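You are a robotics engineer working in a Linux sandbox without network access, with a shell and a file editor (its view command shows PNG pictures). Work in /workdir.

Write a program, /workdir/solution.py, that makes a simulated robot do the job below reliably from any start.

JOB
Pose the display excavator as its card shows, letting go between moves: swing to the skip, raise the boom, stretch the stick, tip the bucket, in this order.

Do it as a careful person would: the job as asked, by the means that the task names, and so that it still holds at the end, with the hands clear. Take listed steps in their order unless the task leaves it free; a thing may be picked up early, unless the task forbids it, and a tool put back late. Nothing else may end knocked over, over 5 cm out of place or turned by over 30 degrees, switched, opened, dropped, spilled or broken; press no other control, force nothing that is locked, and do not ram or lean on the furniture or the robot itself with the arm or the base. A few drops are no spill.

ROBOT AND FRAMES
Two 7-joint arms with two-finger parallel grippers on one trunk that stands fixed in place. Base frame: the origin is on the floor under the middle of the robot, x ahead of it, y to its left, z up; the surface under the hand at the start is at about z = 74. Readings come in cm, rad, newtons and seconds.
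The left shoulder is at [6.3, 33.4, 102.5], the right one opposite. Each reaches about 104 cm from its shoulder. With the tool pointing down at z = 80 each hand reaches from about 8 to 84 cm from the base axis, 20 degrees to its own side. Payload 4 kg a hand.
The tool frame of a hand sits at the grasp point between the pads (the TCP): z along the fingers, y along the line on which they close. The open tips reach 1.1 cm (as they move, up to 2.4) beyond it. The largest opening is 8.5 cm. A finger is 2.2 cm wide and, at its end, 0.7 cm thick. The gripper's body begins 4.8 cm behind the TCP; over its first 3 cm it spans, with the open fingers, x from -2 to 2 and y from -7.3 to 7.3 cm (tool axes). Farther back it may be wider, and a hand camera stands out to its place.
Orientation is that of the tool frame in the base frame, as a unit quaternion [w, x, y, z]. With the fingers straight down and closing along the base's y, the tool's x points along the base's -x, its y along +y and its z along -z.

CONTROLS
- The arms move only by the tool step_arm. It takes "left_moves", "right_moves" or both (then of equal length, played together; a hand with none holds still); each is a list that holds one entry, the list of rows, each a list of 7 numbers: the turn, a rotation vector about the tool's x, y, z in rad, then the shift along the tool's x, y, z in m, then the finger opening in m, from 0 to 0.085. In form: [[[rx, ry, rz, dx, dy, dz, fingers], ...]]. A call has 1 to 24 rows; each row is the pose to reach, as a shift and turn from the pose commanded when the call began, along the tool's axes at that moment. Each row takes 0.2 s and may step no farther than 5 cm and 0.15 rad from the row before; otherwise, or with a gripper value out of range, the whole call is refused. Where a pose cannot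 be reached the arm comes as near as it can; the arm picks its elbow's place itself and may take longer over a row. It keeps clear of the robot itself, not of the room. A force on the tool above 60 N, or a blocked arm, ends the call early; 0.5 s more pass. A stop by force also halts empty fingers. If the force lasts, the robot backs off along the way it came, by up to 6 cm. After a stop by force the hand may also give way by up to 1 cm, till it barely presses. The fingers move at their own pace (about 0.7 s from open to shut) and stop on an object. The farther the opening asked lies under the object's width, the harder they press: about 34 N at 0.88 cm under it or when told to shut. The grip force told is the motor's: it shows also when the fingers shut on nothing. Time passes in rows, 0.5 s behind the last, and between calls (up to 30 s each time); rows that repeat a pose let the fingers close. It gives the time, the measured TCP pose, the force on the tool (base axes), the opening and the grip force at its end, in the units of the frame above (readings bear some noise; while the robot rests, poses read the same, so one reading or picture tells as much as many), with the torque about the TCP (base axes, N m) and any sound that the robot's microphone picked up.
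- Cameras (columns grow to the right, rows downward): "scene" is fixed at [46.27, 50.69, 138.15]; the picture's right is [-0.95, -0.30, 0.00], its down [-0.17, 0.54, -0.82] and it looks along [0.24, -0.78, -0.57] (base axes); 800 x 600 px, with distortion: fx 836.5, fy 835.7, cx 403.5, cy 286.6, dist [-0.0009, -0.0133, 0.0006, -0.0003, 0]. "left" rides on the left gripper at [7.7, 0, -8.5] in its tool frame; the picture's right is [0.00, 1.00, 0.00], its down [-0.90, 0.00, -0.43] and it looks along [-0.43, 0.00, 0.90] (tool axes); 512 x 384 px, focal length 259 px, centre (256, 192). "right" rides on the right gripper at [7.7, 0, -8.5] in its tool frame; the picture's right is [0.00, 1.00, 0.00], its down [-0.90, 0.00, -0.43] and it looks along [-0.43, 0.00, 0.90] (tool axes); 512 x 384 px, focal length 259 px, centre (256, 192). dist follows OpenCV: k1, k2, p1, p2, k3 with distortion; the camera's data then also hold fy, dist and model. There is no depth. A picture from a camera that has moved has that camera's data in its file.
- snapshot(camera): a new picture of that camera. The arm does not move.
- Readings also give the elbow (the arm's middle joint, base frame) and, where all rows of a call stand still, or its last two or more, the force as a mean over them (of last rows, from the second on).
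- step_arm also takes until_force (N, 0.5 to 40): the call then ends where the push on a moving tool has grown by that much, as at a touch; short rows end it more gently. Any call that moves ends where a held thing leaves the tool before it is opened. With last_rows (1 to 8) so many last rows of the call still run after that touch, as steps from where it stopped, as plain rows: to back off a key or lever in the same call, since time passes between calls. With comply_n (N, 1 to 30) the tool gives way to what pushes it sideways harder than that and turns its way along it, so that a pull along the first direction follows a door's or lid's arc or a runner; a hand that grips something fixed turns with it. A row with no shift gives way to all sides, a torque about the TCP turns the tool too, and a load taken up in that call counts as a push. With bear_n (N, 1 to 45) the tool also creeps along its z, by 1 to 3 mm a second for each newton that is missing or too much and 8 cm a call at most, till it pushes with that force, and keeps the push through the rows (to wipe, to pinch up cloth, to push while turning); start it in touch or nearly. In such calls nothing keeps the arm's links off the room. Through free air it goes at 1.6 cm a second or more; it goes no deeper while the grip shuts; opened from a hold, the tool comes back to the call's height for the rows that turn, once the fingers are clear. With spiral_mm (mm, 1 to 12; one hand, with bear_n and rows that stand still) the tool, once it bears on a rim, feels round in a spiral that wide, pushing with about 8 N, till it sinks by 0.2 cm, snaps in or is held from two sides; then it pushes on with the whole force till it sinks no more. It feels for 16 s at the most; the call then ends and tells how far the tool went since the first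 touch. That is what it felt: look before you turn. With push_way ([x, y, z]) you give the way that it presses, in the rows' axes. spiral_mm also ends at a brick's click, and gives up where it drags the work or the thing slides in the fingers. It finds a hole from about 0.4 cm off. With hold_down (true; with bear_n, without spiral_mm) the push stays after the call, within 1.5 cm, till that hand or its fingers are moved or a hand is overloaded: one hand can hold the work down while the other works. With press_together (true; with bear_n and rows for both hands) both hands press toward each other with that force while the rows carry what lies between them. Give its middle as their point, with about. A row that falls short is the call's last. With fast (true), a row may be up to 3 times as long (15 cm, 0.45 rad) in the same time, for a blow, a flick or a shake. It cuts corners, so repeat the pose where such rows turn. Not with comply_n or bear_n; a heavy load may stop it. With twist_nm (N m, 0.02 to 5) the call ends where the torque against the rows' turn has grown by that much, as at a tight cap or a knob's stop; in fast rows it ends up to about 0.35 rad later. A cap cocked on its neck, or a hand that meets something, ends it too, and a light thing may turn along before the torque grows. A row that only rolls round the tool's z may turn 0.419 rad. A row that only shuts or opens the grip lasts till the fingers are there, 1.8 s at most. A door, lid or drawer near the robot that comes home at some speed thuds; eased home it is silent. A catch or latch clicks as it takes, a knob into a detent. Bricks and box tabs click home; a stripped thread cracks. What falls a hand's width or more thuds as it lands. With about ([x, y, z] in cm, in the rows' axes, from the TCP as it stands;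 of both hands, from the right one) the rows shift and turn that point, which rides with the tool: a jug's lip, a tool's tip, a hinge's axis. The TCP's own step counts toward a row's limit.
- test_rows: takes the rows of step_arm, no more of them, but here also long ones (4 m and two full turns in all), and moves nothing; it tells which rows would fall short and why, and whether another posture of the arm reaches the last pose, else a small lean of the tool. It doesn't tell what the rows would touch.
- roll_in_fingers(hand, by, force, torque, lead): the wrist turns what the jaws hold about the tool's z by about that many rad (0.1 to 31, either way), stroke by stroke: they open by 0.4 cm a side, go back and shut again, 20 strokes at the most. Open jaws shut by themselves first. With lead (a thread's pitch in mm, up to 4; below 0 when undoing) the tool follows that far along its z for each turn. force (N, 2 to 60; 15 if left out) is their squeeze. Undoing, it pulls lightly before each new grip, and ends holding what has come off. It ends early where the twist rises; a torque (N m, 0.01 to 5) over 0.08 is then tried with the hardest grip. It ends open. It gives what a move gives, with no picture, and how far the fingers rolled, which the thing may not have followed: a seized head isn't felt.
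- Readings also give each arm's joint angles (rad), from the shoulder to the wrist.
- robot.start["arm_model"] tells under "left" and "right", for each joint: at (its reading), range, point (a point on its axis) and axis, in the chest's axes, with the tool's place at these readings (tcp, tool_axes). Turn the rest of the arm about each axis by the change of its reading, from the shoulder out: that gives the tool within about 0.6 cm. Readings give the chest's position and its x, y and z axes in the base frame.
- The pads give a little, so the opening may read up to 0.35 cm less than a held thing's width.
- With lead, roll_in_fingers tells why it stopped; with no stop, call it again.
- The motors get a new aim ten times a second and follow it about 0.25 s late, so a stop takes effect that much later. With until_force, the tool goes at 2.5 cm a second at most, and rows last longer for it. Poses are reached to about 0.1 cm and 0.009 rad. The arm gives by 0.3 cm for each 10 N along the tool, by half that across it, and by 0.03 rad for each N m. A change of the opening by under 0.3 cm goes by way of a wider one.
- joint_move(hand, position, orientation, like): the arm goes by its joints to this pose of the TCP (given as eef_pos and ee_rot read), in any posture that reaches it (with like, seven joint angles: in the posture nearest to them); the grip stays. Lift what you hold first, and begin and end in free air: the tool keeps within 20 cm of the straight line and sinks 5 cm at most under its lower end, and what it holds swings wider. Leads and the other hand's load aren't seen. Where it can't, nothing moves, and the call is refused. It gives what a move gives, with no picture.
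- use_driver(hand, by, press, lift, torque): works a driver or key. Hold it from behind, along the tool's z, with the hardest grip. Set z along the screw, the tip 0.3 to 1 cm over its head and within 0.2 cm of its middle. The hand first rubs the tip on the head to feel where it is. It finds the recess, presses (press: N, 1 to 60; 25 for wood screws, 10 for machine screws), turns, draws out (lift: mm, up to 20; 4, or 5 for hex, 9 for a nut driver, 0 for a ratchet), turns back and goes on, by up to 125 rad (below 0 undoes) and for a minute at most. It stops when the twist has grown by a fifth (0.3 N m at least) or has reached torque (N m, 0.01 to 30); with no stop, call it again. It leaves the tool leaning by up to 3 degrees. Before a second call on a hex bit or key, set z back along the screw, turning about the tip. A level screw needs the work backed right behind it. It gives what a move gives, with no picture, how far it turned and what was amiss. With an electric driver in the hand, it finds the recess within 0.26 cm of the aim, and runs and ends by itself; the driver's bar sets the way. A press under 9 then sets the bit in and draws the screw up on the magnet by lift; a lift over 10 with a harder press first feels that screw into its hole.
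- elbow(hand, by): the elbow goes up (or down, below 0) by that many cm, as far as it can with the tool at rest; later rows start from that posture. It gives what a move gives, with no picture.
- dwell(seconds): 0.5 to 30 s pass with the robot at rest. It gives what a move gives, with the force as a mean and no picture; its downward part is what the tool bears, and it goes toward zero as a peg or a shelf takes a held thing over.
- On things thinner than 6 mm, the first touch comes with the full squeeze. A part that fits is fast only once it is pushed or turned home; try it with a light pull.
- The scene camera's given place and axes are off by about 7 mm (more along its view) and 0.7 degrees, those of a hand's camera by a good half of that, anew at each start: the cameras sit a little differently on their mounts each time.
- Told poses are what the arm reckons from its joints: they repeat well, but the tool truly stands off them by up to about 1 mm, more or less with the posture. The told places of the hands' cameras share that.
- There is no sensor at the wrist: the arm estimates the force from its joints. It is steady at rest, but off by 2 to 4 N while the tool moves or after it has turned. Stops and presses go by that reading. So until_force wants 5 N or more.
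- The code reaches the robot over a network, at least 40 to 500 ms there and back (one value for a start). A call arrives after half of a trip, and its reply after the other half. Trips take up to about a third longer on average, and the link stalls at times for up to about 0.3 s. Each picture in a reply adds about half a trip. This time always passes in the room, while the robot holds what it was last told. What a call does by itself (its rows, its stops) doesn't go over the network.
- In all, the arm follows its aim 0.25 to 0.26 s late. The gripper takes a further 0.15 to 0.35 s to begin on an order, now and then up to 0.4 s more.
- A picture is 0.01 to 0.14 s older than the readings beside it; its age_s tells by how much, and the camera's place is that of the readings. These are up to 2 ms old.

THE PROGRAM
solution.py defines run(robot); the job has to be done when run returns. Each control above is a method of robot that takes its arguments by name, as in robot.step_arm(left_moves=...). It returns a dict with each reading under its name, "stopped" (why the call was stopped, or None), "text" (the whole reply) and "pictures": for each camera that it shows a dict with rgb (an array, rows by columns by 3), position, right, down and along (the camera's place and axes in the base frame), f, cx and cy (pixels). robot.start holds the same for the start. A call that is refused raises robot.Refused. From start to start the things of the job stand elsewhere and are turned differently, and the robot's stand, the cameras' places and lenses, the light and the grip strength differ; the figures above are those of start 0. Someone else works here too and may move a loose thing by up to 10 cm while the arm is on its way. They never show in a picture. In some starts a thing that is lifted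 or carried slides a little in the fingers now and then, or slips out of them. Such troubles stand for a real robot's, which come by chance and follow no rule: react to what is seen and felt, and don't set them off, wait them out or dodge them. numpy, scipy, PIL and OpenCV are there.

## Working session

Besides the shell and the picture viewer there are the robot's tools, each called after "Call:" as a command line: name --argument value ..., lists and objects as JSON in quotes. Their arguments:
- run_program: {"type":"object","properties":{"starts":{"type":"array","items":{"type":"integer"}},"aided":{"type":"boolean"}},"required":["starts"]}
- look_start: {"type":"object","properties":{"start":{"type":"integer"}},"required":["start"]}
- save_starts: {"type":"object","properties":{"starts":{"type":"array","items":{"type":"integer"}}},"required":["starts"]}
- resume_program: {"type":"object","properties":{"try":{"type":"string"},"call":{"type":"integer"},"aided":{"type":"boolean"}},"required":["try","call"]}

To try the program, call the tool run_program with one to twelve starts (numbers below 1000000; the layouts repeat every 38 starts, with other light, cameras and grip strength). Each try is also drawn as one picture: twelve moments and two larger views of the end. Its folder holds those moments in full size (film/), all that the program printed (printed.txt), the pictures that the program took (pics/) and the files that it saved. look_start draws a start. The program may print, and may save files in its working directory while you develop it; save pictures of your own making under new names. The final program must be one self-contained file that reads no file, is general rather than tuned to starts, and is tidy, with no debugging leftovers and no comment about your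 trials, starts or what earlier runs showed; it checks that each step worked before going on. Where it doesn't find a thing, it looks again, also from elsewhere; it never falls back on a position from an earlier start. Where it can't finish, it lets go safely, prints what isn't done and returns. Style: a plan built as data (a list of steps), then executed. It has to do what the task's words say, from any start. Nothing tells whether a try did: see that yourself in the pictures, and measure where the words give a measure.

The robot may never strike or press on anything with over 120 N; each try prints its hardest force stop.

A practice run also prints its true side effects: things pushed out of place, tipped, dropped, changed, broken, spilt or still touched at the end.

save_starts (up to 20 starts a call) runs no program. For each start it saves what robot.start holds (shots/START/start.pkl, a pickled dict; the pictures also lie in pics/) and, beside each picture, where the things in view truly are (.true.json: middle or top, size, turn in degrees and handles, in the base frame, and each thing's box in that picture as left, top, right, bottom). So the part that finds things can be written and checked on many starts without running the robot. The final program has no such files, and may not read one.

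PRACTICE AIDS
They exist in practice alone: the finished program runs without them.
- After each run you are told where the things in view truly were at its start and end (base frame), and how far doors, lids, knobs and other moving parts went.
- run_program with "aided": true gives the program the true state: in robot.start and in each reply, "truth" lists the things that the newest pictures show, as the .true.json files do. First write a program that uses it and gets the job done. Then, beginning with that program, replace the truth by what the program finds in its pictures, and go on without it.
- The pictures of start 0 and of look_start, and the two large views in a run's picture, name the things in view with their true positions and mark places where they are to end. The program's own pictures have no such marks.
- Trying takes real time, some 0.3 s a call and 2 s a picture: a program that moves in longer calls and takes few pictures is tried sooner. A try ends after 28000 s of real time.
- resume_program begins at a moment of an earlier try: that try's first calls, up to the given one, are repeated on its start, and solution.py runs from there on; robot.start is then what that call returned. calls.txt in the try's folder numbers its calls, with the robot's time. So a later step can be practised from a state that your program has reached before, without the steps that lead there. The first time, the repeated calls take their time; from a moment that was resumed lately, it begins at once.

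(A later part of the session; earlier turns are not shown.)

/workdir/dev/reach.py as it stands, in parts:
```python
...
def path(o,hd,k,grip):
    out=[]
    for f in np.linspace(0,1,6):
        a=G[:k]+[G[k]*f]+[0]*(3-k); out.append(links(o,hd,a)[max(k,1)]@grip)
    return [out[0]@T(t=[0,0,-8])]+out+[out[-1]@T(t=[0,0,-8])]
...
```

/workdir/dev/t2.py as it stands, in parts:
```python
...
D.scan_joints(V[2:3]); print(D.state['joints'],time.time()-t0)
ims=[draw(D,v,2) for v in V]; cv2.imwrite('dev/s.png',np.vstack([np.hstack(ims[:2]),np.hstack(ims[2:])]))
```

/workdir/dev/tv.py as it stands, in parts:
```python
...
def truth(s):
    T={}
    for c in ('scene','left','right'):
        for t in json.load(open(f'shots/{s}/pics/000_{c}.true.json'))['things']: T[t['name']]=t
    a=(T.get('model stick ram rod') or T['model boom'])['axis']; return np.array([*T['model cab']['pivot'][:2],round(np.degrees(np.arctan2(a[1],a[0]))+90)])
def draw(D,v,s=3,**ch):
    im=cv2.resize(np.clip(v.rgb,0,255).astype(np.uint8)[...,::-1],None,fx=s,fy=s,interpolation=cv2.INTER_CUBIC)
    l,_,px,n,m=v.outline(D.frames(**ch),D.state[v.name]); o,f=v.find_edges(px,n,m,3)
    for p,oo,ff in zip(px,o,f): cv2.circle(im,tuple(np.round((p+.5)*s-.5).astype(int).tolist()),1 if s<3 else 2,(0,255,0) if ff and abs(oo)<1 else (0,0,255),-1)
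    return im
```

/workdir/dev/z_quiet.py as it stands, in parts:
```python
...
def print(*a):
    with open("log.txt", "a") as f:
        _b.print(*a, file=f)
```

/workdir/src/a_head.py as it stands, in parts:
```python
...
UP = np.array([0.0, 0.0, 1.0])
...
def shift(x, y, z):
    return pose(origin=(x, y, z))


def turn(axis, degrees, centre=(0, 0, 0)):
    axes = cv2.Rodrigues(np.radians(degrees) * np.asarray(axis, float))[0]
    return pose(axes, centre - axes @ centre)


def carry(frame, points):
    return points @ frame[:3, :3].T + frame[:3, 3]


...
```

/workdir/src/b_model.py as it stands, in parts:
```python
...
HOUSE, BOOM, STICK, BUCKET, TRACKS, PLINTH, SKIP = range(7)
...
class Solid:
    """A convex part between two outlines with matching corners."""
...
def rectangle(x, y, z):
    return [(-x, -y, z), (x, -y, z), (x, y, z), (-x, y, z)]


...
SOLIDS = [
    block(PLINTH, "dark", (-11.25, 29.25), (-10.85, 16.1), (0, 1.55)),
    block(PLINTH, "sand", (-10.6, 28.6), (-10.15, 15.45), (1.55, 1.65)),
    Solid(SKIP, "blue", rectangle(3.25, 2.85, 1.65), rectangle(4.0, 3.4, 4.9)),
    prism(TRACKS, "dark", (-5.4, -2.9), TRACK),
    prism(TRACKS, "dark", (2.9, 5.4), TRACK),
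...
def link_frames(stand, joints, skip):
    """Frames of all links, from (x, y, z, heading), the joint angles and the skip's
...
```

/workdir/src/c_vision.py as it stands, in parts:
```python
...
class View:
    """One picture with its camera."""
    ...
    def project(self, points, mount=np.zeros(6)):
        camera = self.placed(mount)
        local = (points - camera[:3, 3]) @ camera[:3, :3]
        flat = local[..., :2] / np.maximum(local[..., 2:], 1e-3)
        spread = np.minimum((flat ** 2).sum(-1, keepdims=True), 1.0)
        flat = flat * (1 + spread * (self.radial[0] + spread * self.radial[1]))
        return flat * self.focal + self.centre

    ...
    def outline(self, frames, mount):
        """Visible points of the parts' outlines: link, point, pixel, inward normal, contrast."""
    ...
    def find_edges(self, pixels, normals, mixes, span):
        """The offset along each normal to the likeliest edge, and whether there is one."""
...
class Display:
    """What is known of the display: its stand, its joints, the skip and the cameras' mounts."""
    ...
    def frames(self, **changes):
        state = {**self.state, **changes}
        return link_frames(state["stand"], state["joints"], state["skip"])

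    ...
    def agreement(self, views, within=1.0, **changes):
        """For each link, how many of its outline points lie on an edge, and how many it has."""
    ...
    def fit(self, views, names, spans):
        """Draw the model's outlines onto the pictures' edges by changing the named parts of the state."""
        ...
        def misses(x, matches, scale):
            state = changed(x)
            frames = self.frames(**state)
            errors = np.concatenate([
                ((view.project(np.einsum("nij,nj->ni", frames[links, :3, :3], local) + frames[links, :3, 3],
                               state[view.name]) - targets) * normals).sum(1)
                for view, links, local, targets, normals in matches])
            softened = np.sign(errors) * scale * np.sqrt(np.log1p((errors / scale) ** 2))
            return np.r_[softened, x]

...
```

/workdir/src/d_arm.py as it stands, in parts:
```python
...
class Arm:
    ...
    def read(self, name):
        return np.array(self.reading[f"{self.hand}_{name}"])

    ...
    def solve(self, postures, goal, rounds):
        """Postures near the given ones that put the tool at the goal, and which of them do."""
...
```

```bash
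cd /workdir && for s in 3 9 19 24 25 26; do echo "== $s"; grep -v "^  leg\|^TEST" runs/007_start$s/log.txt | cut -c1-200 | grep -A1 "STEP" | grep -v "^--"; grep -h "REFUSED\|^TEST" runs/007_start$s/log.txt | sort | uniq -c; done; tail -22 runs/007_start3/log.txt | cut -c1-200; cat dev/tv.py
```

```text
== 3
STEP swing to the skip
 option right 2.18 0.0 [ 0.47  0.45  0.36  1.46 -0.01  1.35 -2.16] [0.69 4.02] 1
STEP raise the boom
 option right 0.93 0.0 [ 0.36  0.58  0.28  1.23  0.01  1.3  -1.28] [0.69 4.03] 1
STEP stretch the stick
      2 TEST {'stopped': None, 'text': 'every row is in reach', 'every row is in reach': ''}
== 9
STEP swing to the skip
 option left 0.85 0.0 [ 0.31  0.8   0.99  1.07 -0.82  1.59 -1.39] [0.43 4.02] 2
STEP raise the boom
 option left 0.91 0.2 [ 0.21  0.79  0.98  1.17 -0.94  1.31  1.07] [0.64 4.38] 2
STEP stretch the stick
 option left 0.71 0.48 [0.76 1.12 0.71 1.08 0.56 1.23 1.44] [0.65 5.8 ] 1
STEP tip the bucket
 option left 0.75 0.4 [0.81 1.27 0.92 0.9  0.41 1.16 1.13] [0.55 5.97] 1
      4 TEST {'stopped': None, 'text': 'every row is in reach', 'every row is in reach': ''}
== 19
STEP swing to the skip
 option left 1.04 0.2 [ 0.29  1.03 -1.01  0.69  0.49  1.54  1.15] [0.5 4.4] 2
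STEP raise the boom
 option left 0.93 0.2 [ 0.33  0.98 -0.78  0.69  0.5   1.3   0.36] [0.65 4.36] 2
STEP stretch the stick
 option left 0.72 0.48 [ 1.06  1.25 -0.45  0.67  1.54  1.69  1.38] [0.35 5.8 ] 1
STEP tip the bucket
 option left 2.97 0.4 [1.27 1.38 0.36 0.35 0.89 1.43 1.19] [0.14 6.02] 2
      4 TEST {'stopped': None, 'text': 'every row is in reach', 'every row is in reach': ''}
== 24
STEP swing to the skip
 option right 2.37 0.0 [ 0.58  0.78  0.55  0.91 -0.24  1.63 -2.18] [0.34 4.02] 1
STEP raise the boom
 option right 1.87 0.0 [ 0.43  0.99  0.52  0.46 -0.27  1.7  -1.33] [0.24 4.03] 1
STEP stretch the stick
 option right 3.01 0.0 [-0.5   1.27 -0.54  2.36 -2.52  1.6  -2.64] [0.17 3.99] 2
STEP tip the bucket
 option right 1.5 0.0 [-0.78  1.18 -0.53  2.25 -2.3   1.33 -2.39] [0.27 5.36] 2
      4 TEST {'stopped': None, 'text': 'every row is in reach', 'every row is in reach': ''}
== 25
STEP swing to the skip
 option left 1.0 0.0 [ 0.38  0.96 -1.05  0.82  0.65  1.56  0.94] [0.41 4.02] 2
STEP raise the boom
 option left 0.78 0.0 [ 0.51  1.04 -0.76  0.44  0.59  1.6   0.32] [0.4  3.98] 1
STEP stretch the stick
 option left 0.73 0.48 [ 1.14  1.2  -0.34  0.76  1.41  1.71  1.3 ] [0.33 5.8 ] 1
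STEP tip the bucket
 option left 0.9 0.4 [1.28 1.32 0.02 0.48 1.22 1.53 1.06] [0.43 5.65] 2
      4 TEST {'stopped': None, 'text': 'every row is in reach', 'every row is in reach': ''}
== 26
STEP swing to the skip
 option left 0.86 0.0 [ 0.29  0.72  0.96  1.21 -0.74  1.53 -1.3 ] [0.48 4.02] 2
STEP raise the boom
 option left 1.1 0.0 [-0.55  0.86 -0.83  0.91 -2.6  -1.4   0.29] [0.33 4.  ] 2
STEP stretch the stick
 option left 0.37 0.24 [-2.29 -1.21 -2.33  1.34 -2.42 -1.05  1.18] [0.31 6.36] 1
STEP tip the bucket
 option left 0.38 0.2 [-2.4  -1.27 -2.46  1.02 -2.32 -1.2   0.83] [0.51 5.98] 1
      4 TEST {'stopped': None, 'text': 'every row is in reach', 'every row is in reach': ''}
    in 53.2 F [ 1.1 -0.6  0.9] w 4.52 g 0.1 gap [0.075 0.005] q [ 0.445  0.532  0.353  1.679 -0.033  1.054 -2.131] None [-0.0, -0.0, -45.0, 70.0]
    held 55.6 F [ 1.3 -0.7  1.4] w 1.8 g 21.1 gap [0.082 0.007] q [ 0.436  0.532  0.351  1.677 -0.042  1.058 -2.128] None [-0.3, -0.0, -45.0, 70.0]
    end 62.3 F [ 0.  -4.2 -0.6] w 1.8 g 21.0 gap [0.127 0.004] q [ 0.255  0.675  0.14   1.381  0.094  1.047 -1.339] None [50.3, 0.0, -44.9, 69.9]
    out 71.5 F [-1.   1.1 -0.7] w 8.48 g 0.2 gap [0.018 0.005] q [ 0.288  0.579  0.145  1.22   0.091  1.306 -1.332] None [50.3, 0.0, -44.9, 69.9]
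 option right 0.95 0.4 [ 0.18  0.09  0.25  2.01 -0.34  0.69 -2.43] [ 0.52 19.28] 1
  leg right 77.9 [0.053 0.006] [ 0.02 -0.    0.02  0.01 -0.01 -0.    0.01] None
  leg right 80.5 [0.056 0.005] [ 0.07 -0.    0.08  0.   -0.01 -0.    0.01] None
JOINTS [50.3  0.   0.1  0.1]
STEP raise the boom
 option right 0.93 0.0 [ 0.36  0.58  0.28  1.23  0.01  1.3  -1.28] [0.69 4.03] 1
  leg right 87.4 [0.06  0.005] [-0.02  0.   -0.03 -0.01  0.01  0.   -0.01] None
  leg right 90.0 [0.017 0.005] [-0.01  0.   -0.01 -0.01 -0.    0.01  0.  ] None
TEST {'stopped': None, 'text': 'every row is in reach', 'every row is in reach': ''}
    in 96.9 F [-1.5 -0.2  1.3] w 4.49 g 0.1 gap [0.065 0.003] q [ 0.332  0.679  0.272  1.388 -0.002  1.04  -1.271] None [50.3, 0.0, -44.9, 69.9]
    held 99.0 F [-1.5 -0.7  1.5] w 1.8 g 21.4 gap [0.067 0.003] q [ 0.332  0.679  0.272  1.388 -0.002  1.04  -1.271] None [50.4, 0.0, -44.9, 69.9]
    end 103.3 F [  6.5 -10.2 -10.2] w 1.8 g 24.6 gap [0.691 0.008] q [ 0.852  0.703  0.543  1.477  0.382  1.063 -1.766] None [49.9, 26.0, -44.9, 69.8]
    out 113.4 F [ 0.3  1.9 -0.5] w 8.48 g 0.1 gap [0.045 0.008] q [ 0.956  0.637  0.539  1.297  0.37   1.346 -1.749] None [50.1, 26.0, -44.9, 69.8]
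 option right 0.64 0.0 [ 0.38 -0.07  0.54  2.19 -0.55  0.57 -2.15] [ 0.34 18.6 ] 2
  leg right 119.5 [0.07  0.003] [ 0. -0.  0. -0. -0. -0.  0.] None
  leg right 122.1 [0.073 0.004] [ 0.01 -0.    0.    0.    0.01 -0.   -0.01] None
JOINTS [50.1 26.   0.1  0.2]
STEP stretch the stick
import pickle,json,time,sys,glob
for f in ('a_head','b_model','c_vision'): exec(open(f'src/{f}.py').read())
def truth(s):
    T={}
    for c in ('scene','left','right'):
        for t in json.load(open(f'shots/{s}/pics/000_{c}.true.json'))['things']: T[t['name']]=t
    a=(T.get('model stick ram rod') or T['model boom'])['axis']; return np.array([*T['model cab']['pivot'][:2],round(np.degrees(np.arctan2(a[1],a[0]))+90)])
def draw(D,v,s=3,**ch):
    im=cv2.resize(np.clip(v.rgb,0,255).astype(np.uint8)[...,::-1],None,fx=s,fy=s,interpolation=cv2.INTER_CUBIC)
    l,_,px,n,m=v.outline(D.frames(**ch),D.state[v.name]); o,f=v.find_edges(px,n,m,3)
    for p,oo,ff in zip(px,o,f): cv2.circle(im,tuple(np.round((p+.5)*s-.5).astype(int).tolist()),1 if s<3 else 2,(0,255,0) if ff and abs(oo)<1 else (0,0,255),-1)
    return im
```

```bash
cd /workdir && cat > dev/data.py <<'EOF'
exec(open('dev/tv.py').read())
import re,os
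from PIL import Image
def loadpic(path):
    p=json.load(open(path+'.json')); p['rgb']=np.array(Image.open(path+'.png').convert('RGB')); return p
def dataset():
    out=[]
    for d in sorted(glob.glob('runs/00[67]_start*')):
        s=int(d.split('start')[1])
        log=open(d+'/log.txt').read() if os.path.exists(d+'/log.txt') else open(d+'/printed.txt').read()
        J=[np.array(m.split(),float) for m in re.findall(r'JOINTS \[(.*?)\]',log)]
        pics=sorted(p[:-4] for p in glob.glob(d+'/pics/*.png') if 'scene' not in p and '/000_' not in p)
        js=[np.zeros(4)]*3+J
        assert len(js)==len(pics),(d,len(js),len(pics))
        x,y,h=truth(s)
        out.append(dict(s=s,stand=np.array([x,y,74.,h]),views=[View(p.split('_')[-1],loadpic(p)) for p in pics],joints=js))
    return out
if __name__=='__main__':
    R=dataset()
    for k,rs in enumerate((R[:4],R[4:])):
        rows=[]
        for r in rs:
            ims=[cv2.resize(np.clip(v.rgb,0,255).astype(np.uint8)[...,::-1],None,fx=.55,fy=.55,interpolation=cv2.INTER_AREA) for v in r['views']]
            while len(ims)<7: ims.append(ims[0]*0)
            rows.append(np.hstack(ims))
        cv2.imwrite(f'dev/sheet{k}.png',np.vstack(rows))
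    print([r['s'] for r in R])
EOF
python dev/data.py
```

```text
[0, 1, 19, 24, 25, 26, 3, 9]
```

View /workdir/dev/sheet0.png

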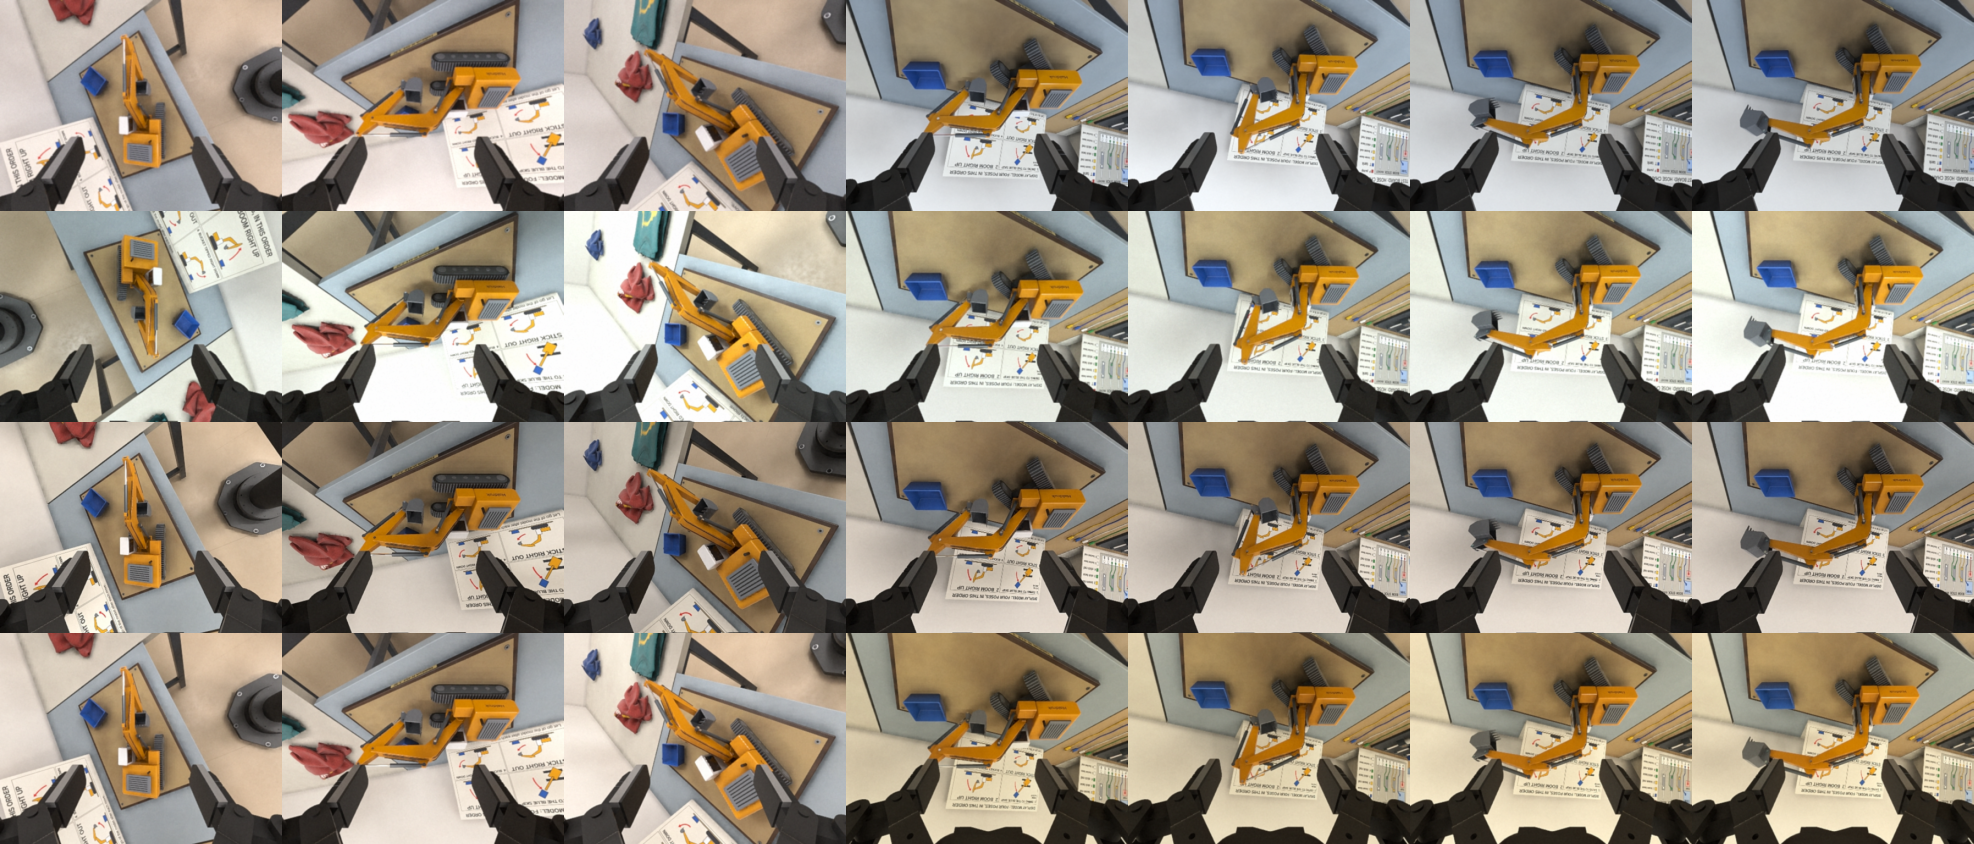

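```bash
cd /workdir && cat > dev/t4.py <<'EOF'
exec(open('dev/data.py').read().split("if __name__")[0])
R=dataset()
r=R[[x['s'] for x in R].index(int(sys.argv[1]))]
D=Display(); D.state['stand']=r['stand'].copy(); D.state['skip']=np.array([50.,24,0])
ims=[]
for i in map(int,sys.argv[2].split(',')):
    v=r['views'][i]; D.state['joints']=r['joints'][i]; D.state[v.name]=np.zeros(6)
    D.fit([v],[v.name],(6,4,3,2))
    print(D.state[v.name].round(4), *D.agreement([v]))
    im=draw(D,v,4)
    px=v.project(np.vstack([carry(D.frames()[s.link],s.corners) for s in SOLIDS if s.link!=PLINTH]),D.state[v.name])
    a=np.maximum(0,(px.min(0)-12)*4).astype(int); b=((px.max(0)+12)*4).astype(int)
    ims.append(im[a[1]:b[1],a[0]:b[0]])
W=max(i.shape[1] for i in ims)
cv2.imwrite('dev/s.png',np.vstack([np.pad(i,((0,0),(0,W-i.shape[1]),(0,0))) for i in ims]))
EOF
python dev/t4.py 24 4,6
```

```text
[ 0.105   0.1322 -0.3205  0.0059  0.001  -0.0063] [ 68.  51.  33.  27.  23. 285.  37.] [153.  96.  54.  38.  72. 294.  64.]
[-0.2177  0.1256 -0.3858  0.0017  0.0077 -0.0014] [ 80.  52.  27.  17.  18. 324.  47.] [154.  95.  51.  22.  73. 327.  64.]
```

View /workdir/dev/s.png

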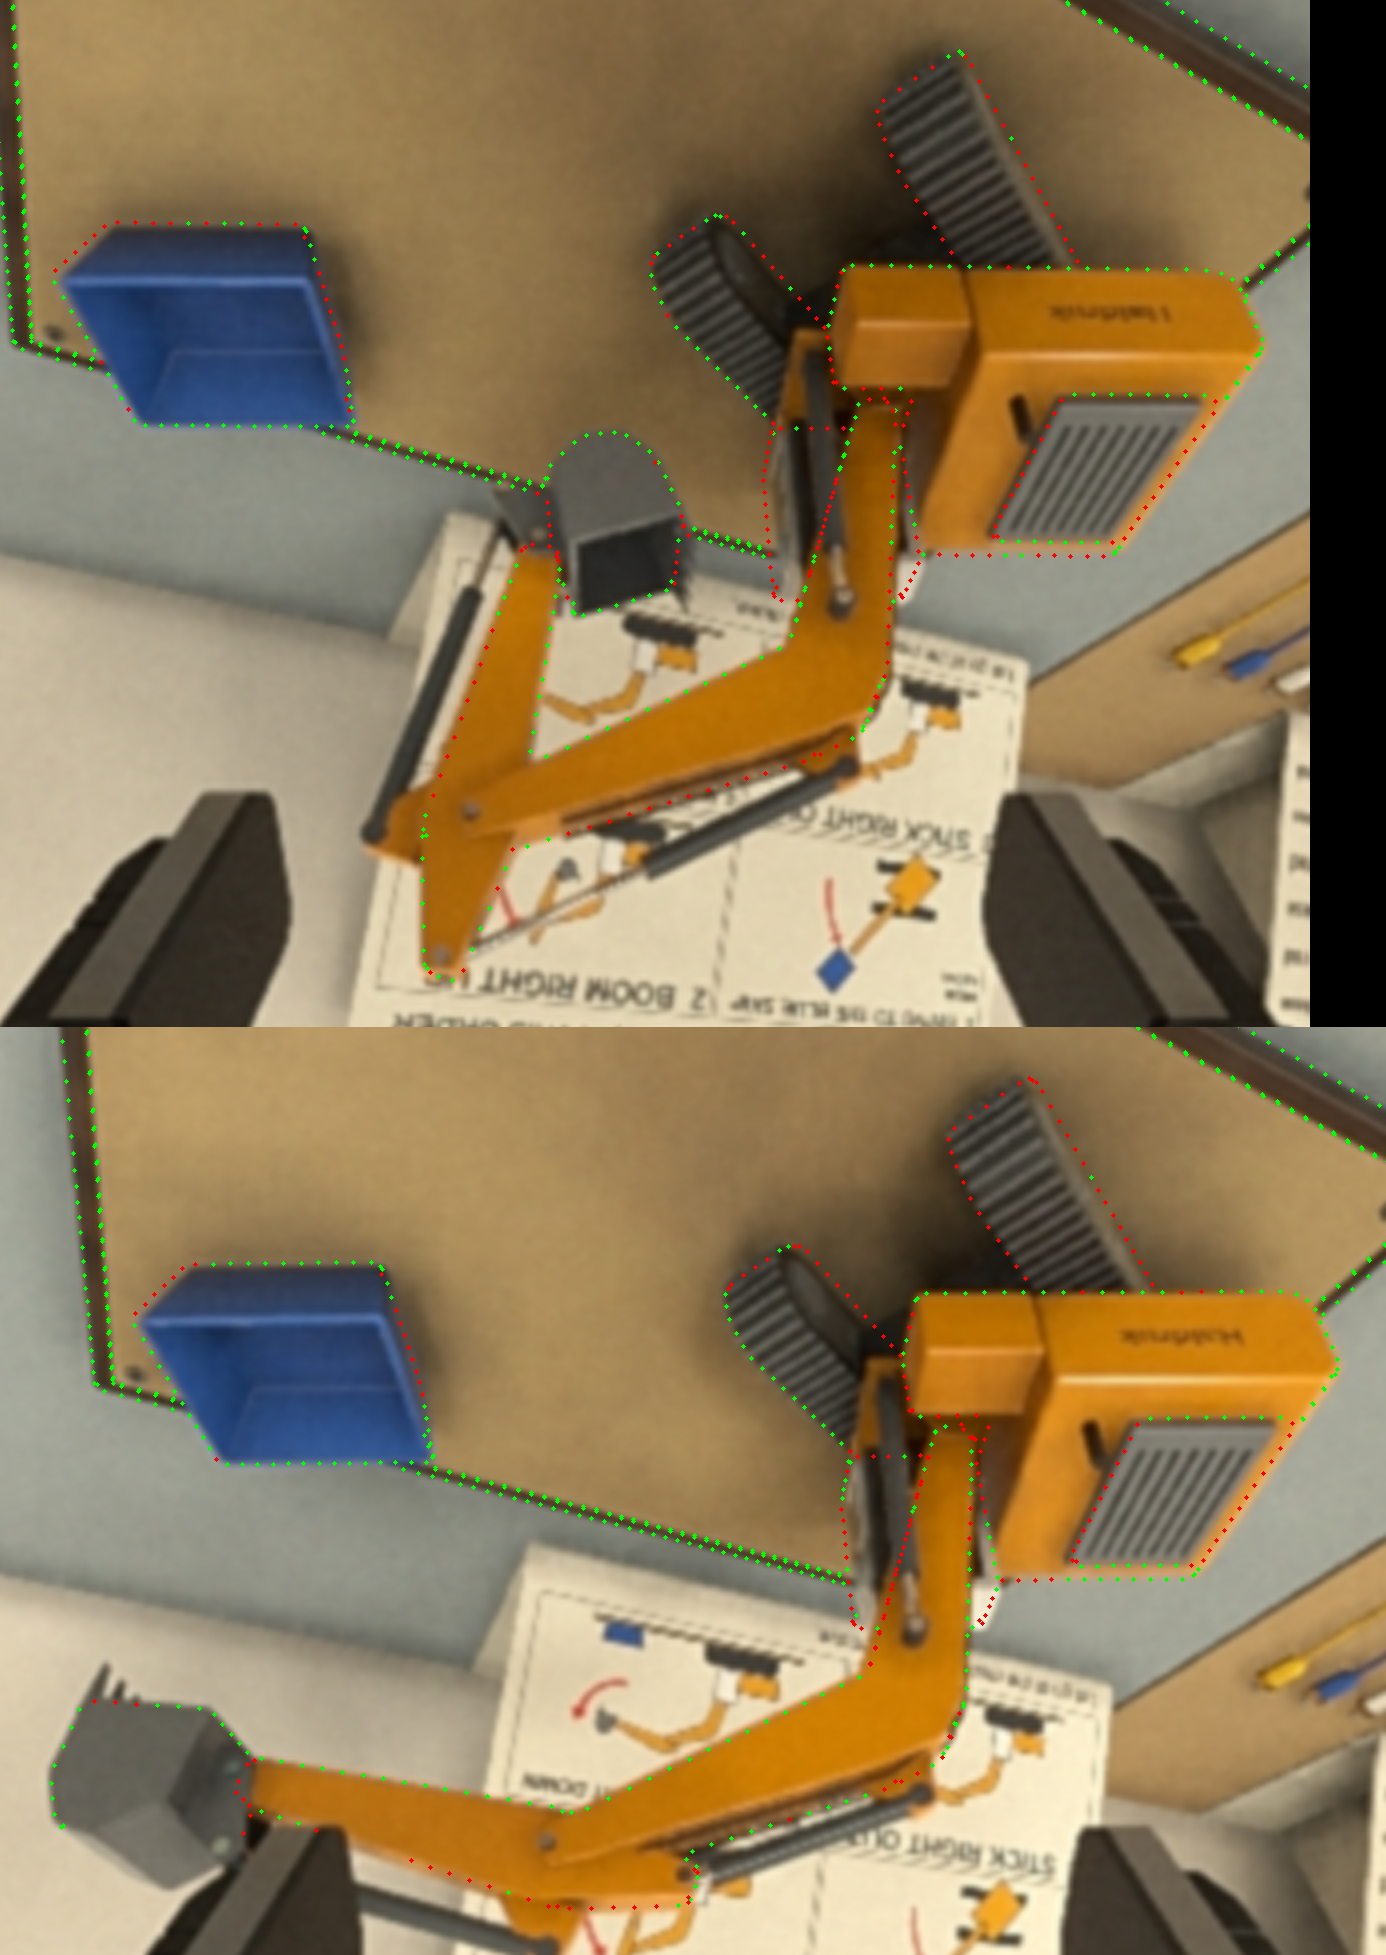

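```bash
cd /workdir && python - <<'EOF'
import json,pickle,numpy as np
exec(open('dev/tv.py').read())
T={}
for c in ('scene','left','right'):
    for t in json.load(open(f'shots/0/pics/000_{c}.true.json'))['things']: T[t['name']]=t
F=np.linalg.inv(shift(65.5,-10.2,74)@turn(UP,244))
for n,t in T.items():
    if n.startswith('model'): print(n,carry(F,np.array(t['pivot'])).round(2),{k:v for k,v in t.items() if k not in('name','pivot','box')})
v=pickle.load(open('runs/004_start0/views.pkl','rb')); print(type(v),len(v),type(v[0]),[type(x) for x in v[0]] if isinstance(v[0],(list,tuple)) else v[0].keys())
v=pickle.load(open('runs/005_start0/views.pkl','rb')); print(type(v),len(v),type(v[0]),[type(x) for x in v[0]] if isinstance(v[0],(list,tuple)) else v[0].keys())
for s in range(28):
    st=pickle.load(open(f'shots/{s}/start.pkl','rb')); print(s,truth(s),[st['pictures'][c]['f'] for c in ('left','right','scene')], np.round(st['chest position'],1))
EOF
cat dev/t2.py
```

```text
model stick ram rod [20.93 -0.03 18.  ] {'centre': [57.6, -26.3, 92.0], 'moves': 'turns', 'axis': [-0.9, 0.44, 0.0], 'now': 41.4, 'shut_open': [-120.0, 120.0]}
model stick [19.01  0.04 15.  ] {'centre': [57.8, -26.0, 87.0], 'moves': 'turns', 'axis': [-0.9, 0.44, 0.0], 'now': -45.0, 'shut_open': [-45.0, 40.0]}
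model stick ram barrel [ 9.48 -0.05 17.9 ] {'centre': [60.0, -21.4, 91.9], 'moves': 'turns', 'axis': [-0.9, 0.44, 0.0], 'now': -3.5, 'shut_open': [-120.0, 120.0]}
model bucket ram barrel [21.38 -0.03 14.2 ] {'centre': [57.2, -27.1, 85.2], 'moves': 'turns', 'axis': [-0.9, 0.44, 0.0], 'now': -2.7, 'shut_open': [-120.0, 120.0]}
model bucket ram rod [ 1.413e+01 -1.000e-02  5.700e+00] {'centre': [58.2, -25.2, 82.6], 'moves': 'turns', 'axis': [-0.9, 0.44, 0.0], 'now': 67.3, 'shut_open': [-120.0, 120.0]}
model boom [ 1.79 -0.02  7.5 ] {'centre': [61.5, -18.4, 87.6], 'moves': 'turns', 'axis': [-0.9, 0.44, 0.0], 'now': -0.0, 'shut_open': [0.0, 26.0]}
model bucket [13.91 -0.    7.9 ] {'centre': [60.3, -20.8, 81.5], 'moves': 'turns', 'axis': [0.9, -0.44, 0.0], 'now': 70.0, 'shut_open': [0.0, 70.0]}
model boom ram rod [ 7.47 -0.03 14.  ] {'centre': [62.9, -15.5, 84.7], 'moves': 'turns', 'axis': [-0.9, 0.44, 0.0], 'now': 0.0, 'shut_open': [-120.0, 120.0]}
model boom ram barrel [3.98 0.05 6.6 ] {'centre': [63.1, -15.2, 83.9], 'moves': 'turns', 'axis': [-0.9, 0.44, 0.0], 'now': -0.0, 'shut_open': [-120.0, 120.0]}
model cab [0.  0.  5.6] {'centre': [67.0, -7.9, 81.8], 'moves': 'turns', 'axis': [0.0, 0.0, 1.0], 'now': -0.0, 'shut_open': [-15.0, 75.0]}
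<class 'list'> 15 <class 'dict'> dict_keys(['position', 'right', 'down', 'along', 'f', 'cx', 'cy', 'age_s', 'rgb'])
<class 'list'> 20 <class 'dict'> dict_keys(['position', 'right', 'down', 'along', 'f', 'cx', 'cy', 'age_s', 'rgb'])
0 [ 65.5 -10.2 244. ] [258.9, 258.9, 836.5] [ -0.    0.  102.5]
1 [ 57.1  42.6 -71. ] [258.9, 258.9, 794.1] [  0.    0.  102.5]
2 [ 60.5  -5.2 244. ] [258.9, 258.9, 836.5] [  0.   -0.  102.5]
3 [ 55.5 -15.2 244. ] [258.9, 258.9, 836.5] [ -0.   -0.  102.5]
4 [ 60.5  -5.2 244. ] [258.9, 258.9, 836.5] [ -0.    0.  102.5]
5 [ 65.5 -15.2 244. ] [258.9, 258.9, 836.5] [ -0.    0.  102.5]
6 [ 65.5 -15.2 244. ] [258.9, 258.9, 836.5] [  0.    0.  102.5]
7 [ 60.5 -10.2 244. ] [258.9, 258.9, 836.5] [  0.   -0.  102.5]
8 [ 60.5 -10.2 244. ] [258.9, 258.9, 836.5] [  0.    0.  102.5]
9 [ 60.6  46.2 -71. ] [258.9, 258.9, 836.5] [ -0.    0.  102.5]
10 [ 60.6  46.2 -71. ] [258.9, 258.9, 836.5] [ -0.   -0.  102.5]
11 [ 65.5 -15.2 244. ] [258.9, 258.9, 836.5] [ -0.   -0.  102.5]
12 [ 65.5 -10.2 244. ] [258.9, 258.9, 836.5] [ -0.    0.  102.5]
13 [ 65.5 -10.2 244. ] [258.9, 258.9, 836.5] [ -0.   -0.  102.5]
14 [ 55.5 -15.2 244. ] [258.9, 258.9, 836.5] [ -0.   -0.  102.5]
15 [ 60.5  -5.2 244. ] [258.9, 258.9, 836.5] [  0.   -0.  102.5]
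16 [ 65.5 -10.2 244. ] [258.9, 258.9, 836.5] [ -0.   -0.  102.5]
17 [ 60.5 -10.2 244. ] [258.9, 258.9, 836.5] [  0.    0.  102.5]
18 [ 60.5  -5.2 244. ] [258.9, 258.9, 836.5] [  0.   -0.  102.5]
19 [ 6.05e+01 -2.00e-01  2.44e+02] [258.9, 258.9, 836.5] [  0.   -0.  102.5]
20 [ 55.5 -15.2 244. ] [258.9, 258.9, 836.5] [ -0.   -0.  102.5]
21 [ 65.5 -15.2 244. ] [258.9, 258.9, 836.5] [ -0.   -0.  102.5]
22 [ 60.6  46.2 -71. ] [258.9, 258.9, 780.9] [  0.   -0.  102.5]
23 [ 60.6  46.2 -71. ] [258.9, 258.9, 836.5] [ -0.    0.  102.5]
24 [ 65.5  -5.2 244. ] [258.9, 258.9, 836.5] [ -0.    0.  102.5]
25 [ 5.55e+01 -2.00e-01  2.44e+02] [258.9, 258.9, 836.5] [  0.   -0.  102.5]
26 [ 57.1  49.7 -71. ] [258.9, 258.9, 836.5] [ -0.   -0.  102.5]
27 [ 60.6  46.2 -71. ] [258.9, 258.9, 749.1] [  0.   -0.  102.5]
exec(open('dev/tv.py').read())
P=pickle.load(open('runs/004_start0/views.pkl','rb'))
V=[View('right',P[i]) for i in (12,2,3,9)]
D=Display(); t0=time.time(); print(D.locate(V),D.find_skip(V),D.state)
D.fit(V,['stand','skip','right'],(12,8,6,4,3,2)); D.fit(V,['stand','skip','right','joints'],(3,2,2)); print({k:v.round(3) for k,v in D.state.items()},time.time()-t0); print(D.agreement(V))
D.scan_joints(V[2:3]); print(D.state['joints'],time.time()-t0)
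ims=[draw(D,v,2) for v in V]; cv2.imwrite('dev/s.png',np.vstack([np.hstack(ims[:2]),np.hstack(ims[2:])]))
```

```bash
cd /workdir && cat > dev/shape.py <<'EOF'
exec(open('dev/data.py').read().split("if __name__")[0])
import scipy.sparse as sp
# named numbers
SPEC=dict(
 base=[-11.25,29.25,-10.85,16.1,1.55], sand=[-10.6,28.6,-10.15,15.45,1.65],
 skip=[3.25,2.85,4.0,3.4,4.9], skipat=[50,24,0],
 track=[6.8,7.8,2.7,3.9,4.95,2.9,5.4],
 house=[4.8,-7.7,-8.2,0.05,5.85,6.4,9.0,9.55], tool=[3.55,-2.2,8.3],
 cab=[0.2,4.7,2.3,4.9,11.5], grille=[-7.3,-2.9,3.35,10.0],
 boomw=[0.9], b1=[1.4,7.9,2.3,7.2,9.1,14.2,9.6,16.9,8.0,16.85,7.1,16.1], b2=[19.2,14.5,19.2,15.6],
 stickw=[0.65], st=[13.5,8.3,14.3,7.7,20.1,14.7,21.25,17.9,20.7,18.35,18.0,15.6],
 buw=[2.0], bu=[10.1,9.55,9.85,7.4,10.35,6.1,11.55,5.75,13.05,6.55,13.45,9.2],
 earw=[0.9], ear=[13.0,6.3,14.4,5.3,14.4,8.1,13.4,8.8])
if os.path.exists('dev/shape.json'): SPEC.update({k:v for k,v in json.load(open('dev/shape.json')).items() if k in SPEC and len(v)==len(SPEC[k])})
KEYS=list(SPEC); CUT=np.cumsum([len(SPEC[k]) for k in KEYS])[:-1]
P0=np.concatenate([SPEC[k] for k in KEYS]).astype(float)
def specs(p):
    S=dict(zip(KEYS,np.split(p,CUT)))
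    pr=lambda l,c,sides,o:(l,c,*[np.array([(x,y,z) for x,z in o]) for y in sides])
    bl=lambda l,c,xs,ys,zs:pr(l,c,ys,[(xs[0],zs[0]),(xs[1],zs[0]),(xs[1],zs[1]),(xs[0],zs[1])])
    b,s,k,t,h,o,c,g=[S[n] for n in('base','sand','skip','track','house','tool','cab','grille')]
    tr=[(-t[0],s[4]+.05),(t[0],s[4]+.05),(t[1],t[2]),(t[1],t[3]),(t[0],t[4]),(-t[0],t[4]),(-t[1],t[3]),(-t[1],t[2])]
    b1=S['b1'].reshape(-1,2); w=lambda n:(-S[n][0],S[n][0])
    return [bl(PLINTH,'dark',b[:2],b[2:4],(0,b[4])),bl(PLINTH,'sand',s[:2],s[2:4],(b[4],s[4])),
      (SKIP,'blue',np.array(rectangle(k[0],k[1],s[4])),np.array(rectangle(k[2],k[3],k[4]))),
      pr(TRACKS,'dark',(-t[6],-t[5]),tr),pr(TRACKS,'dark',(t[5],t[6]),tr),
      pr(HOUSE,'orange',(-h[0],h[0]),[(h[1],h[4]),(h[3],h[4]),(h[3],h[7]),(h[1],h[7]),(h[2],h[6]),(h[2],h[5])]),
      bl(HOUSE,'orange',(h[3],o[0]),(-h[0],o[1]),(h[4],o[2])),bl(HOUSE,'white',c[:2],c[2:4],(h[4],c[4])),
      bl(HOUSE,'grey',g[:2],(-g[2],g[2]),(h[7],g[3])),
      pr(BOOM,'orange',w('boomw'),b1),pr(BOOM,'orange',w('boomw'),[b1[2],*S['b2'].reshape(-1,2),b1[3]]),
      pr(STICK,'orange',w('stickw'),S['st'].reshape(-1,2)),pr(BUCKET,'grey',w('buw'),S['bu'].reshape(-1,2)),
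      pr(BUCKET,'grey',w('earw'),S['ear'].reshape(-1,2))],S['skipat']
def corners(p): return np.vstack([np.vstack(s[2:]) for s in specs(p)[0]])
def install(p):
    global SOLIDS
    sp_,_=specs(p); SOLIDS=[Solid(*s) for s in sp_]
    W=[];off=0;N=len(corners(p));E=[]
    for si,(_,_,near,far) in enumerate(sp_):
        n=len(near); i=np.arange(n); a=np.r_[i,i+n,i]; b=np.r_[np.roll(i,1),np.roll(i,1)+n,i+n]; C=np.vstack([near,far])
        for e,(ia,ib) in enumerate(zip(a,b)):
            m=int(np.ceil(np.linalg.norm(C[ib]-C[ia])/.6))
            for t in (np.arange(m)+.5)/m:
                w=np.zeros(N); w[off+ia]=1-t; w[off+ib]=t; W.append(w); E.append((si,e))
        off+=2*n
    return np.array(W),np.array(E)
def load_all():
    R=dataset()
    P=pickle.load(open('runs/004_start0/views.pkl','rb'))
    R[0]['views']+=[View('right',q) for q in P]; R[0]['joints']+=[np.zeros(4)]*len(P)
    return R
if __name__=='__main__':
    R=load_all(); items=[]; mounts={}
    for r in R:
        for v,j in zip(r['views'],r['joints']):
            items.append((r,v,j,mounts.setdefault((r['s'],v.name),len(mounts))))
    nP,nM,nV=len(P0),len(mounts),len(items)
    p=P0.copy(); M=np.zeros((nM,6)); Vv=np.zeros((nV,6)); Fo=np.zeros(nM)
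    dC=np.array([(corners(p+1e-3*e)-corners(p))/1e-3 for e in np.eye(nP)])
    isk=KEYS.index('skipat'); isk=CUT[isk-1]
    sm=np.array([.3]*3+[.008]*3); sv=np.array([.05]*3+[.002]*3)
    for it,span in enumerate([7,5,4,3,3,2.5,2,2,2,2]):
        W,E=install(p); allp=np.vstack([s.edge_points for s in SOLIDS]); alll=np.concatenate([[s.link]*len(s.edge_points) for s in SOLIDS])
        tree=cKDTree(np.c_[allp,alll]); n=nP+6*nM+6*nV; H=np.zeros((n,n)); g=np.zeros(n); stats=[]
        for k,(r,v,j,mi) in enumerate(items):
            fr=link_frames(r['stand'],j,p[isk:isk+3]); m=M[mi]+Vv[k]
            l,loc,px,nr,mx=v.outline(fr,m); o,f=v.find_edges(px,nr,mx,span)
            idx=tree.query(np.c_[loc,l])[1]; stats.append(np.c_[E[idx],np.where(f,o,np.nan)])
            l,loc,px,nr,o,idx=l[f],loc[f],px[f],nr[f],o[f],idx[f]
            world=lambda fr,loc:np.einsum('nij,nj->ni',fr[l,:3,:3],loc)+fr[l,:3,3]
            d=lambda pts,m:((v.project(pts,m)-px)*nr).sum(1)
            w0=world(fr,loc)
            Jm=np.array([d(w0,m+1e-4*e)/1e-4 for e in np.eye(6)]).T
            Jl=np.array([d(world(fr,loc+1e-4*e),m)/1e-4 for e in np.eye(3)]).T
            Jp=np.einsum('nc,pnc->np',Jl,np.einsum('nk,pkc->pnc',W[idx],dC,optimize=True))
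            for q in range(3): Jp[:,isk+q]=d(world(link_frames(r['stand'],j,p[isk:isk+3]+1e-4*np.eye(3)[q]),loc),m)/1e-4
            J=np.c_[Jp,Jm,Jm]; cols=np.r_[np.arange(nP),nP+6*mi+np.arange(6),nP+6*nM+6*k+np.arange(6)]
            wt=1/(1+(o/(span/3))**2)/1.0**2*np.where(l==PLINTH,.4,1)
            H[np.ix_(cols,cols)]+=J.T@(wt[:,None]*J); g[cols]+=J.T@(wt*o)
        sig=np.r_[np.full(nP,.1),np.tile(sm,nM),np.tile(sv,nV)]; x=np.r_[p-P0,M.ravel(),Vv.ravel()]
        damp=np.r_[np.full(nP,1e6 if it<2 else 0),np.zeros(n-nP)]
        dx=np.linalg.solve(H+np.diag(1/sig**2+damp),g-x/sig**2)
        p+=dx[:nP]; M+=dx[nP:nP+6*nM].reshape(-1,6); Vv+=dx[nP+6*nM:].reshape(-1,6)
        S=np.vstack(stats); print(it,span,'found',np.isfinite(S[:,2]).mean().round(3),'<1px',(np.abs(S[:,2])<1).mean().round(3),'<.5',(np.abs(S[:,2])<.5).mean().round(3),flush=True)
    for si in range(len(SOLIDS)):
        s=S[S[:,0]==si]; print(si,SOLIDS[si].paint,len(s),'found',np.isfinite(s[:,2]).mean().round(2),'<1',(np.abs(s[:,2])<1).mean().round(2),'<.5',(np.abs(s[:,2])<.5).mean().round(2))
    out={k:v.round(2).tolist() for k,v in zip(KEYS,np.split(p,CUT))}
    for k,v in out.items(): print(k,v)
    json.dump(out,open('dev/shape.json','w'))
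    for k,i in mounts.items(): print(k,M[i].round(4))
    print('per view',Vv.std(0).round(4))
    pickle.dump((mounts,M,Vv),open('dev/mounts.pkl','wb'))
EOF
time python dev/shape.py
```

```text
0 7 found 0.97 <1px 0.271 <.5 0.141
1 5 found 0.969 <1px 0.617 <.5 0.383
2 4 found 0.962 <1px 0.712 <.5 0.49
3 3 found 0.956 <1px 0.829 <.5 0.668
4 3 found 0.958 <1px 0.855 <.5 0.728
5 2.5 found 0.95 <1px 0.866 <.5 0.747
6 2 found 0.938 <1px 0.873 <.5 0.756
7 2 found 0.938 <1px 0.876 <.5 0.762
8 2 found 0.938 <1px 0.878 <.5 0.764
9 2 found 0.938 <1px 0.88 <.5 0.768
0 dark 10640 found 0.98 <1 0.94 <.5 0.83
1 sand 17160 found 1.0 <1 0.99 <.5 0.98
2 blue 3822 found 0.97 <1 0.89 <.5 0.77
3 dark 3090 found 0.71 <1 0.61 <.5 0.48
4 dark 1892 found 0.86 <1 0.76 <.5 0.64
5 orange 4378 found 0.95 <1 0.91 <.5 0.71
6 orange 1441 found 0.97 <1 0.83 <.5 0.55
7 white 2361 found 0.79 <1 0.68 <.5 0.54
8 grey 3166 found 0.97 <1 0.91 <.5 0.74
9 orange 3786 found 0.86 <1 0.71 <.5 0.5
10 orange 1995 found 0.89 <1 0.73 <.5 0.59
11 orange 3140 found 0.94 <1 0.84 <.5 0.67
12 grey 2303 found 0.88 <1 0.8 <.5 0.63
13 grey 568 found 0.86 <1 0.73 <.5 0.53
base [-11.44, 29.45, -10.95, 16.16, 1.41]
sand [-10.76, 28.77, -10.2, 15.54, 1.42]
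skip [3.19, 2.63, 3.99, 3.4, 4.81]
skipat [50.02, 24.0, -0.05]
track [6.84, 7.94, 2.59, 3.91, 5.08, 3.15, 5.26]
house [4.66, -7.88, -8.39, -0.07, 5.74, 6.29, 8.94, 9.52]
tool [3.41, -2.34, 8.13]
cab [0.05, 4.48, 2.41, 4.79, 11.68]
grille [-6.94, -2.65, 3.38, 9.94]
boomw [0.78]
b1 [1.32, 8.08, 2.67, 7.45, 9.28, 14.11, 9.64, 17.19, 8.09, 16.83, 7.13, 16.32]
b2 [19.2, 14.44, 19.2, 15.63]
stickw [0.64]
st [13.76, 8.56, 14.68, 7.83, 20.12, 14.29, 21.49, 18.01, 20.85, 18.37, 18.11, 15.66]
buw [1.99]
bu [10.05, 9.6, 9.83, 7.33, 10.3, 6.01, 11.52, 5.58, 13.03, 6.43, 13.47, 9.14]
earw [0.94]
ear [12.98, 6.24, 14.6, 5.56, 14.43, 8.02, 13.39, 8.79]
(0, 'left') [ 1.595e-01 -2.290e-01  7.718e-01  1.000e-04  1.000e-04  1.900e-03]
(0, 'right') [ 0.2517 -0.236  -0.037   0.0036 -0.002  -0.0116]
(1, 'left') [-0.1066 -0.2335 -0.2848 -0.0011 -0.0036 -0.0012]
(19, 'left') [-0.2085  0.3595  0.3417  0.0081  0.0042 -0.0008]
(24, 'left') [ 9.120e-02  4.890e-02  4.415e-01 -1.700e-03  2.900e-03 -1.000e-04]
(24, 'right') [-0.0702  0.2665 -0.4721  0.0088  0.0038 -0.0036]
(25, 'left') [-0.2839 -0.1559  0.1609  0.0046 -0.0045 -0.0069]
(26, 'left') [-0.4541 -0.0099  0.3393 -0.0033 -0.0011 -0.0023]
(3, 'left') [ 1.030e-02 -4.295e-01  9.813e-01  6.000e-04  3.300e-03  3.000e-03]
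(3, 'right') [-0.2844 -0.0956 -0.0234 -0.0014  0.0068 -0.0032]
(9, 'left') [ 3.880e-02  4.318e-01 -5.106e-01 -1.700e-03  3.000e-04  3.000e-04]
per view [0.0265 0.0246 0.0196 0.0008 0.0008 0.0008]
real	0m16.315s
user	0m30.136s
sys	0m0.299s
```

```bash
cd /workdir && sed -i 's/sm=np.array(\[.3\]\*3+\[.008\]\*3)/sm=np.array([.3,.3,.6]+[.006]*3)/' dev/shape.py && python dev/shape.py >/dev/null && python dev/shape.py | tail -47
```

```text
7 2 found 0.939 <1px 0.881 <.5 0.771
8 2 found 0.939 <1px 0.882 <.5 0.772
9 2 found 0.939 <1px 0.881 <.5 0.772
0 dark 10660 found 0.98 <1 0.95 <.5 0.84
1 sand 17159 found 1.0 <1 0.99 <.5 0.98
2 blue 3825 found 0.97 <1 0.89 <.5 0.77
3 dark 3059 found 0.71 <1 0.6 <.5 0.48
4 dark 1872 found 0.86 <1 0.76 <.5 0.63
5 orange 4357 found 0.95 <1 0.91 <.5 0.72
6 orange 1524 found 0.96 <1 0.82 <.5 0.57
7 white 2322 found 0.8 <1 0.69 <.5 0.55
8 grey 3155 found 0.97 <1 0.91 <.5 0.74
9 orange 3829 found 0.87 <1 0.72 <.5 0.54
10 orange 2031 found 0.88 <1 0.76 <.5 0.6
11 orange 3105 found 0.94 <1 0.84 <.5 0.66
12 grey 2302 found 0.88 <1 0.8 <.5 0.63
13 grey 537 found 0.89 <1 0.7 <.5 0.49
base [-11.45, 29.47, -10.95, 16.18, 1.39]
sand [-10.77, 28.79, -10.2, 15.56, 1.41]
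skip [3.19, 2.63, 4.0, 3.4, 4.8]
skipat [50.03, 24.02, -0.12]
track [6.81, 7.93, 2.5, 3.93, 5.09, 3.15, 5.26]
house [4.65, -7.88, -8.4, -0.08, 5.73, 6.25, 8.92, 9.52]
tool [3.39, -2.37, 8.16]
cab [0.04, 4.47, 2.42, 4.8, 11.68]
grille [-6.93, -2.65, 3.38, 9.95]
boomw [0.76]
b1 [1.15, 7.95, 2.82, 7.59, 9.28, 14.1, 9.15, 17.29, 7.97, 16.77, 7.2, 16.4]
b2 [19.2, 14.43, 19.21, 15.69]
stickw [0.64]
st [13.77, 8.57, 14.71, 7.88, 20.03, 14.15, 21.52, 17.99, 20.87, 18.37, 18.14, 15.68]
buw [1.99]
bu [10.05, 9.6, 9.83, 7.29, 10.31, 6.0, 11.52, 5.56, 13.03, 6.41, 13.48, 9.13]
earw [0.93]
ear [12.99, 6.15, 14.61, 5.58, 14.46, 7.89, 13.4, 8.81]
(0, 'left') [ 1.558e-01 -2.168e-01  7.654e-01  4.000e-04  1.000e-04  1.800e-03]
(0, 'right') [ 0.2462 -0.2473 -0.0516  0.0034 -0.002  -0.0116]
(1, 'left') [-0.105  -0.223  -0.3012 -0.0009 -0.0037 -0.0014]
(19, 'left') [-0.2132  0.3688  0.3279  0.0083  0.0042 -0.0009]
(24, 'left') [ 9.030e-02  5.860e-02  4.306e-01 -1.400e-03  2.800e-03 -3.000e-04]
(24, 'right') [-0.0698  0.2705 -0.4915  0.0088  0.0037 -0.0036]
(25, 'left') [-0.2876 -0.1523  0.146   0.0046 -0.0045 -0.0069]
(26, 'left') [-0.4502 -0.0016  0.3269 -0.0032 -0.0011 -0.0023]
(3, 'left') [ 1.030e-02 -4.219e-01  9.749e-01  8.000e-04  3.200e-03  2.900e-03]
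(3, 'right') [-0.2962 -0.0878 -0.0391 -0.0012  0.0067 -0.0031]
(9, 'left') [ 3.330e-02  4.363e-01 -5.281e-01 -1.700e-03  4.000e-04  1.000e-04]
per view [0.0269 0.0255 0.0181 0.0008 0.0008 0.0007]
```

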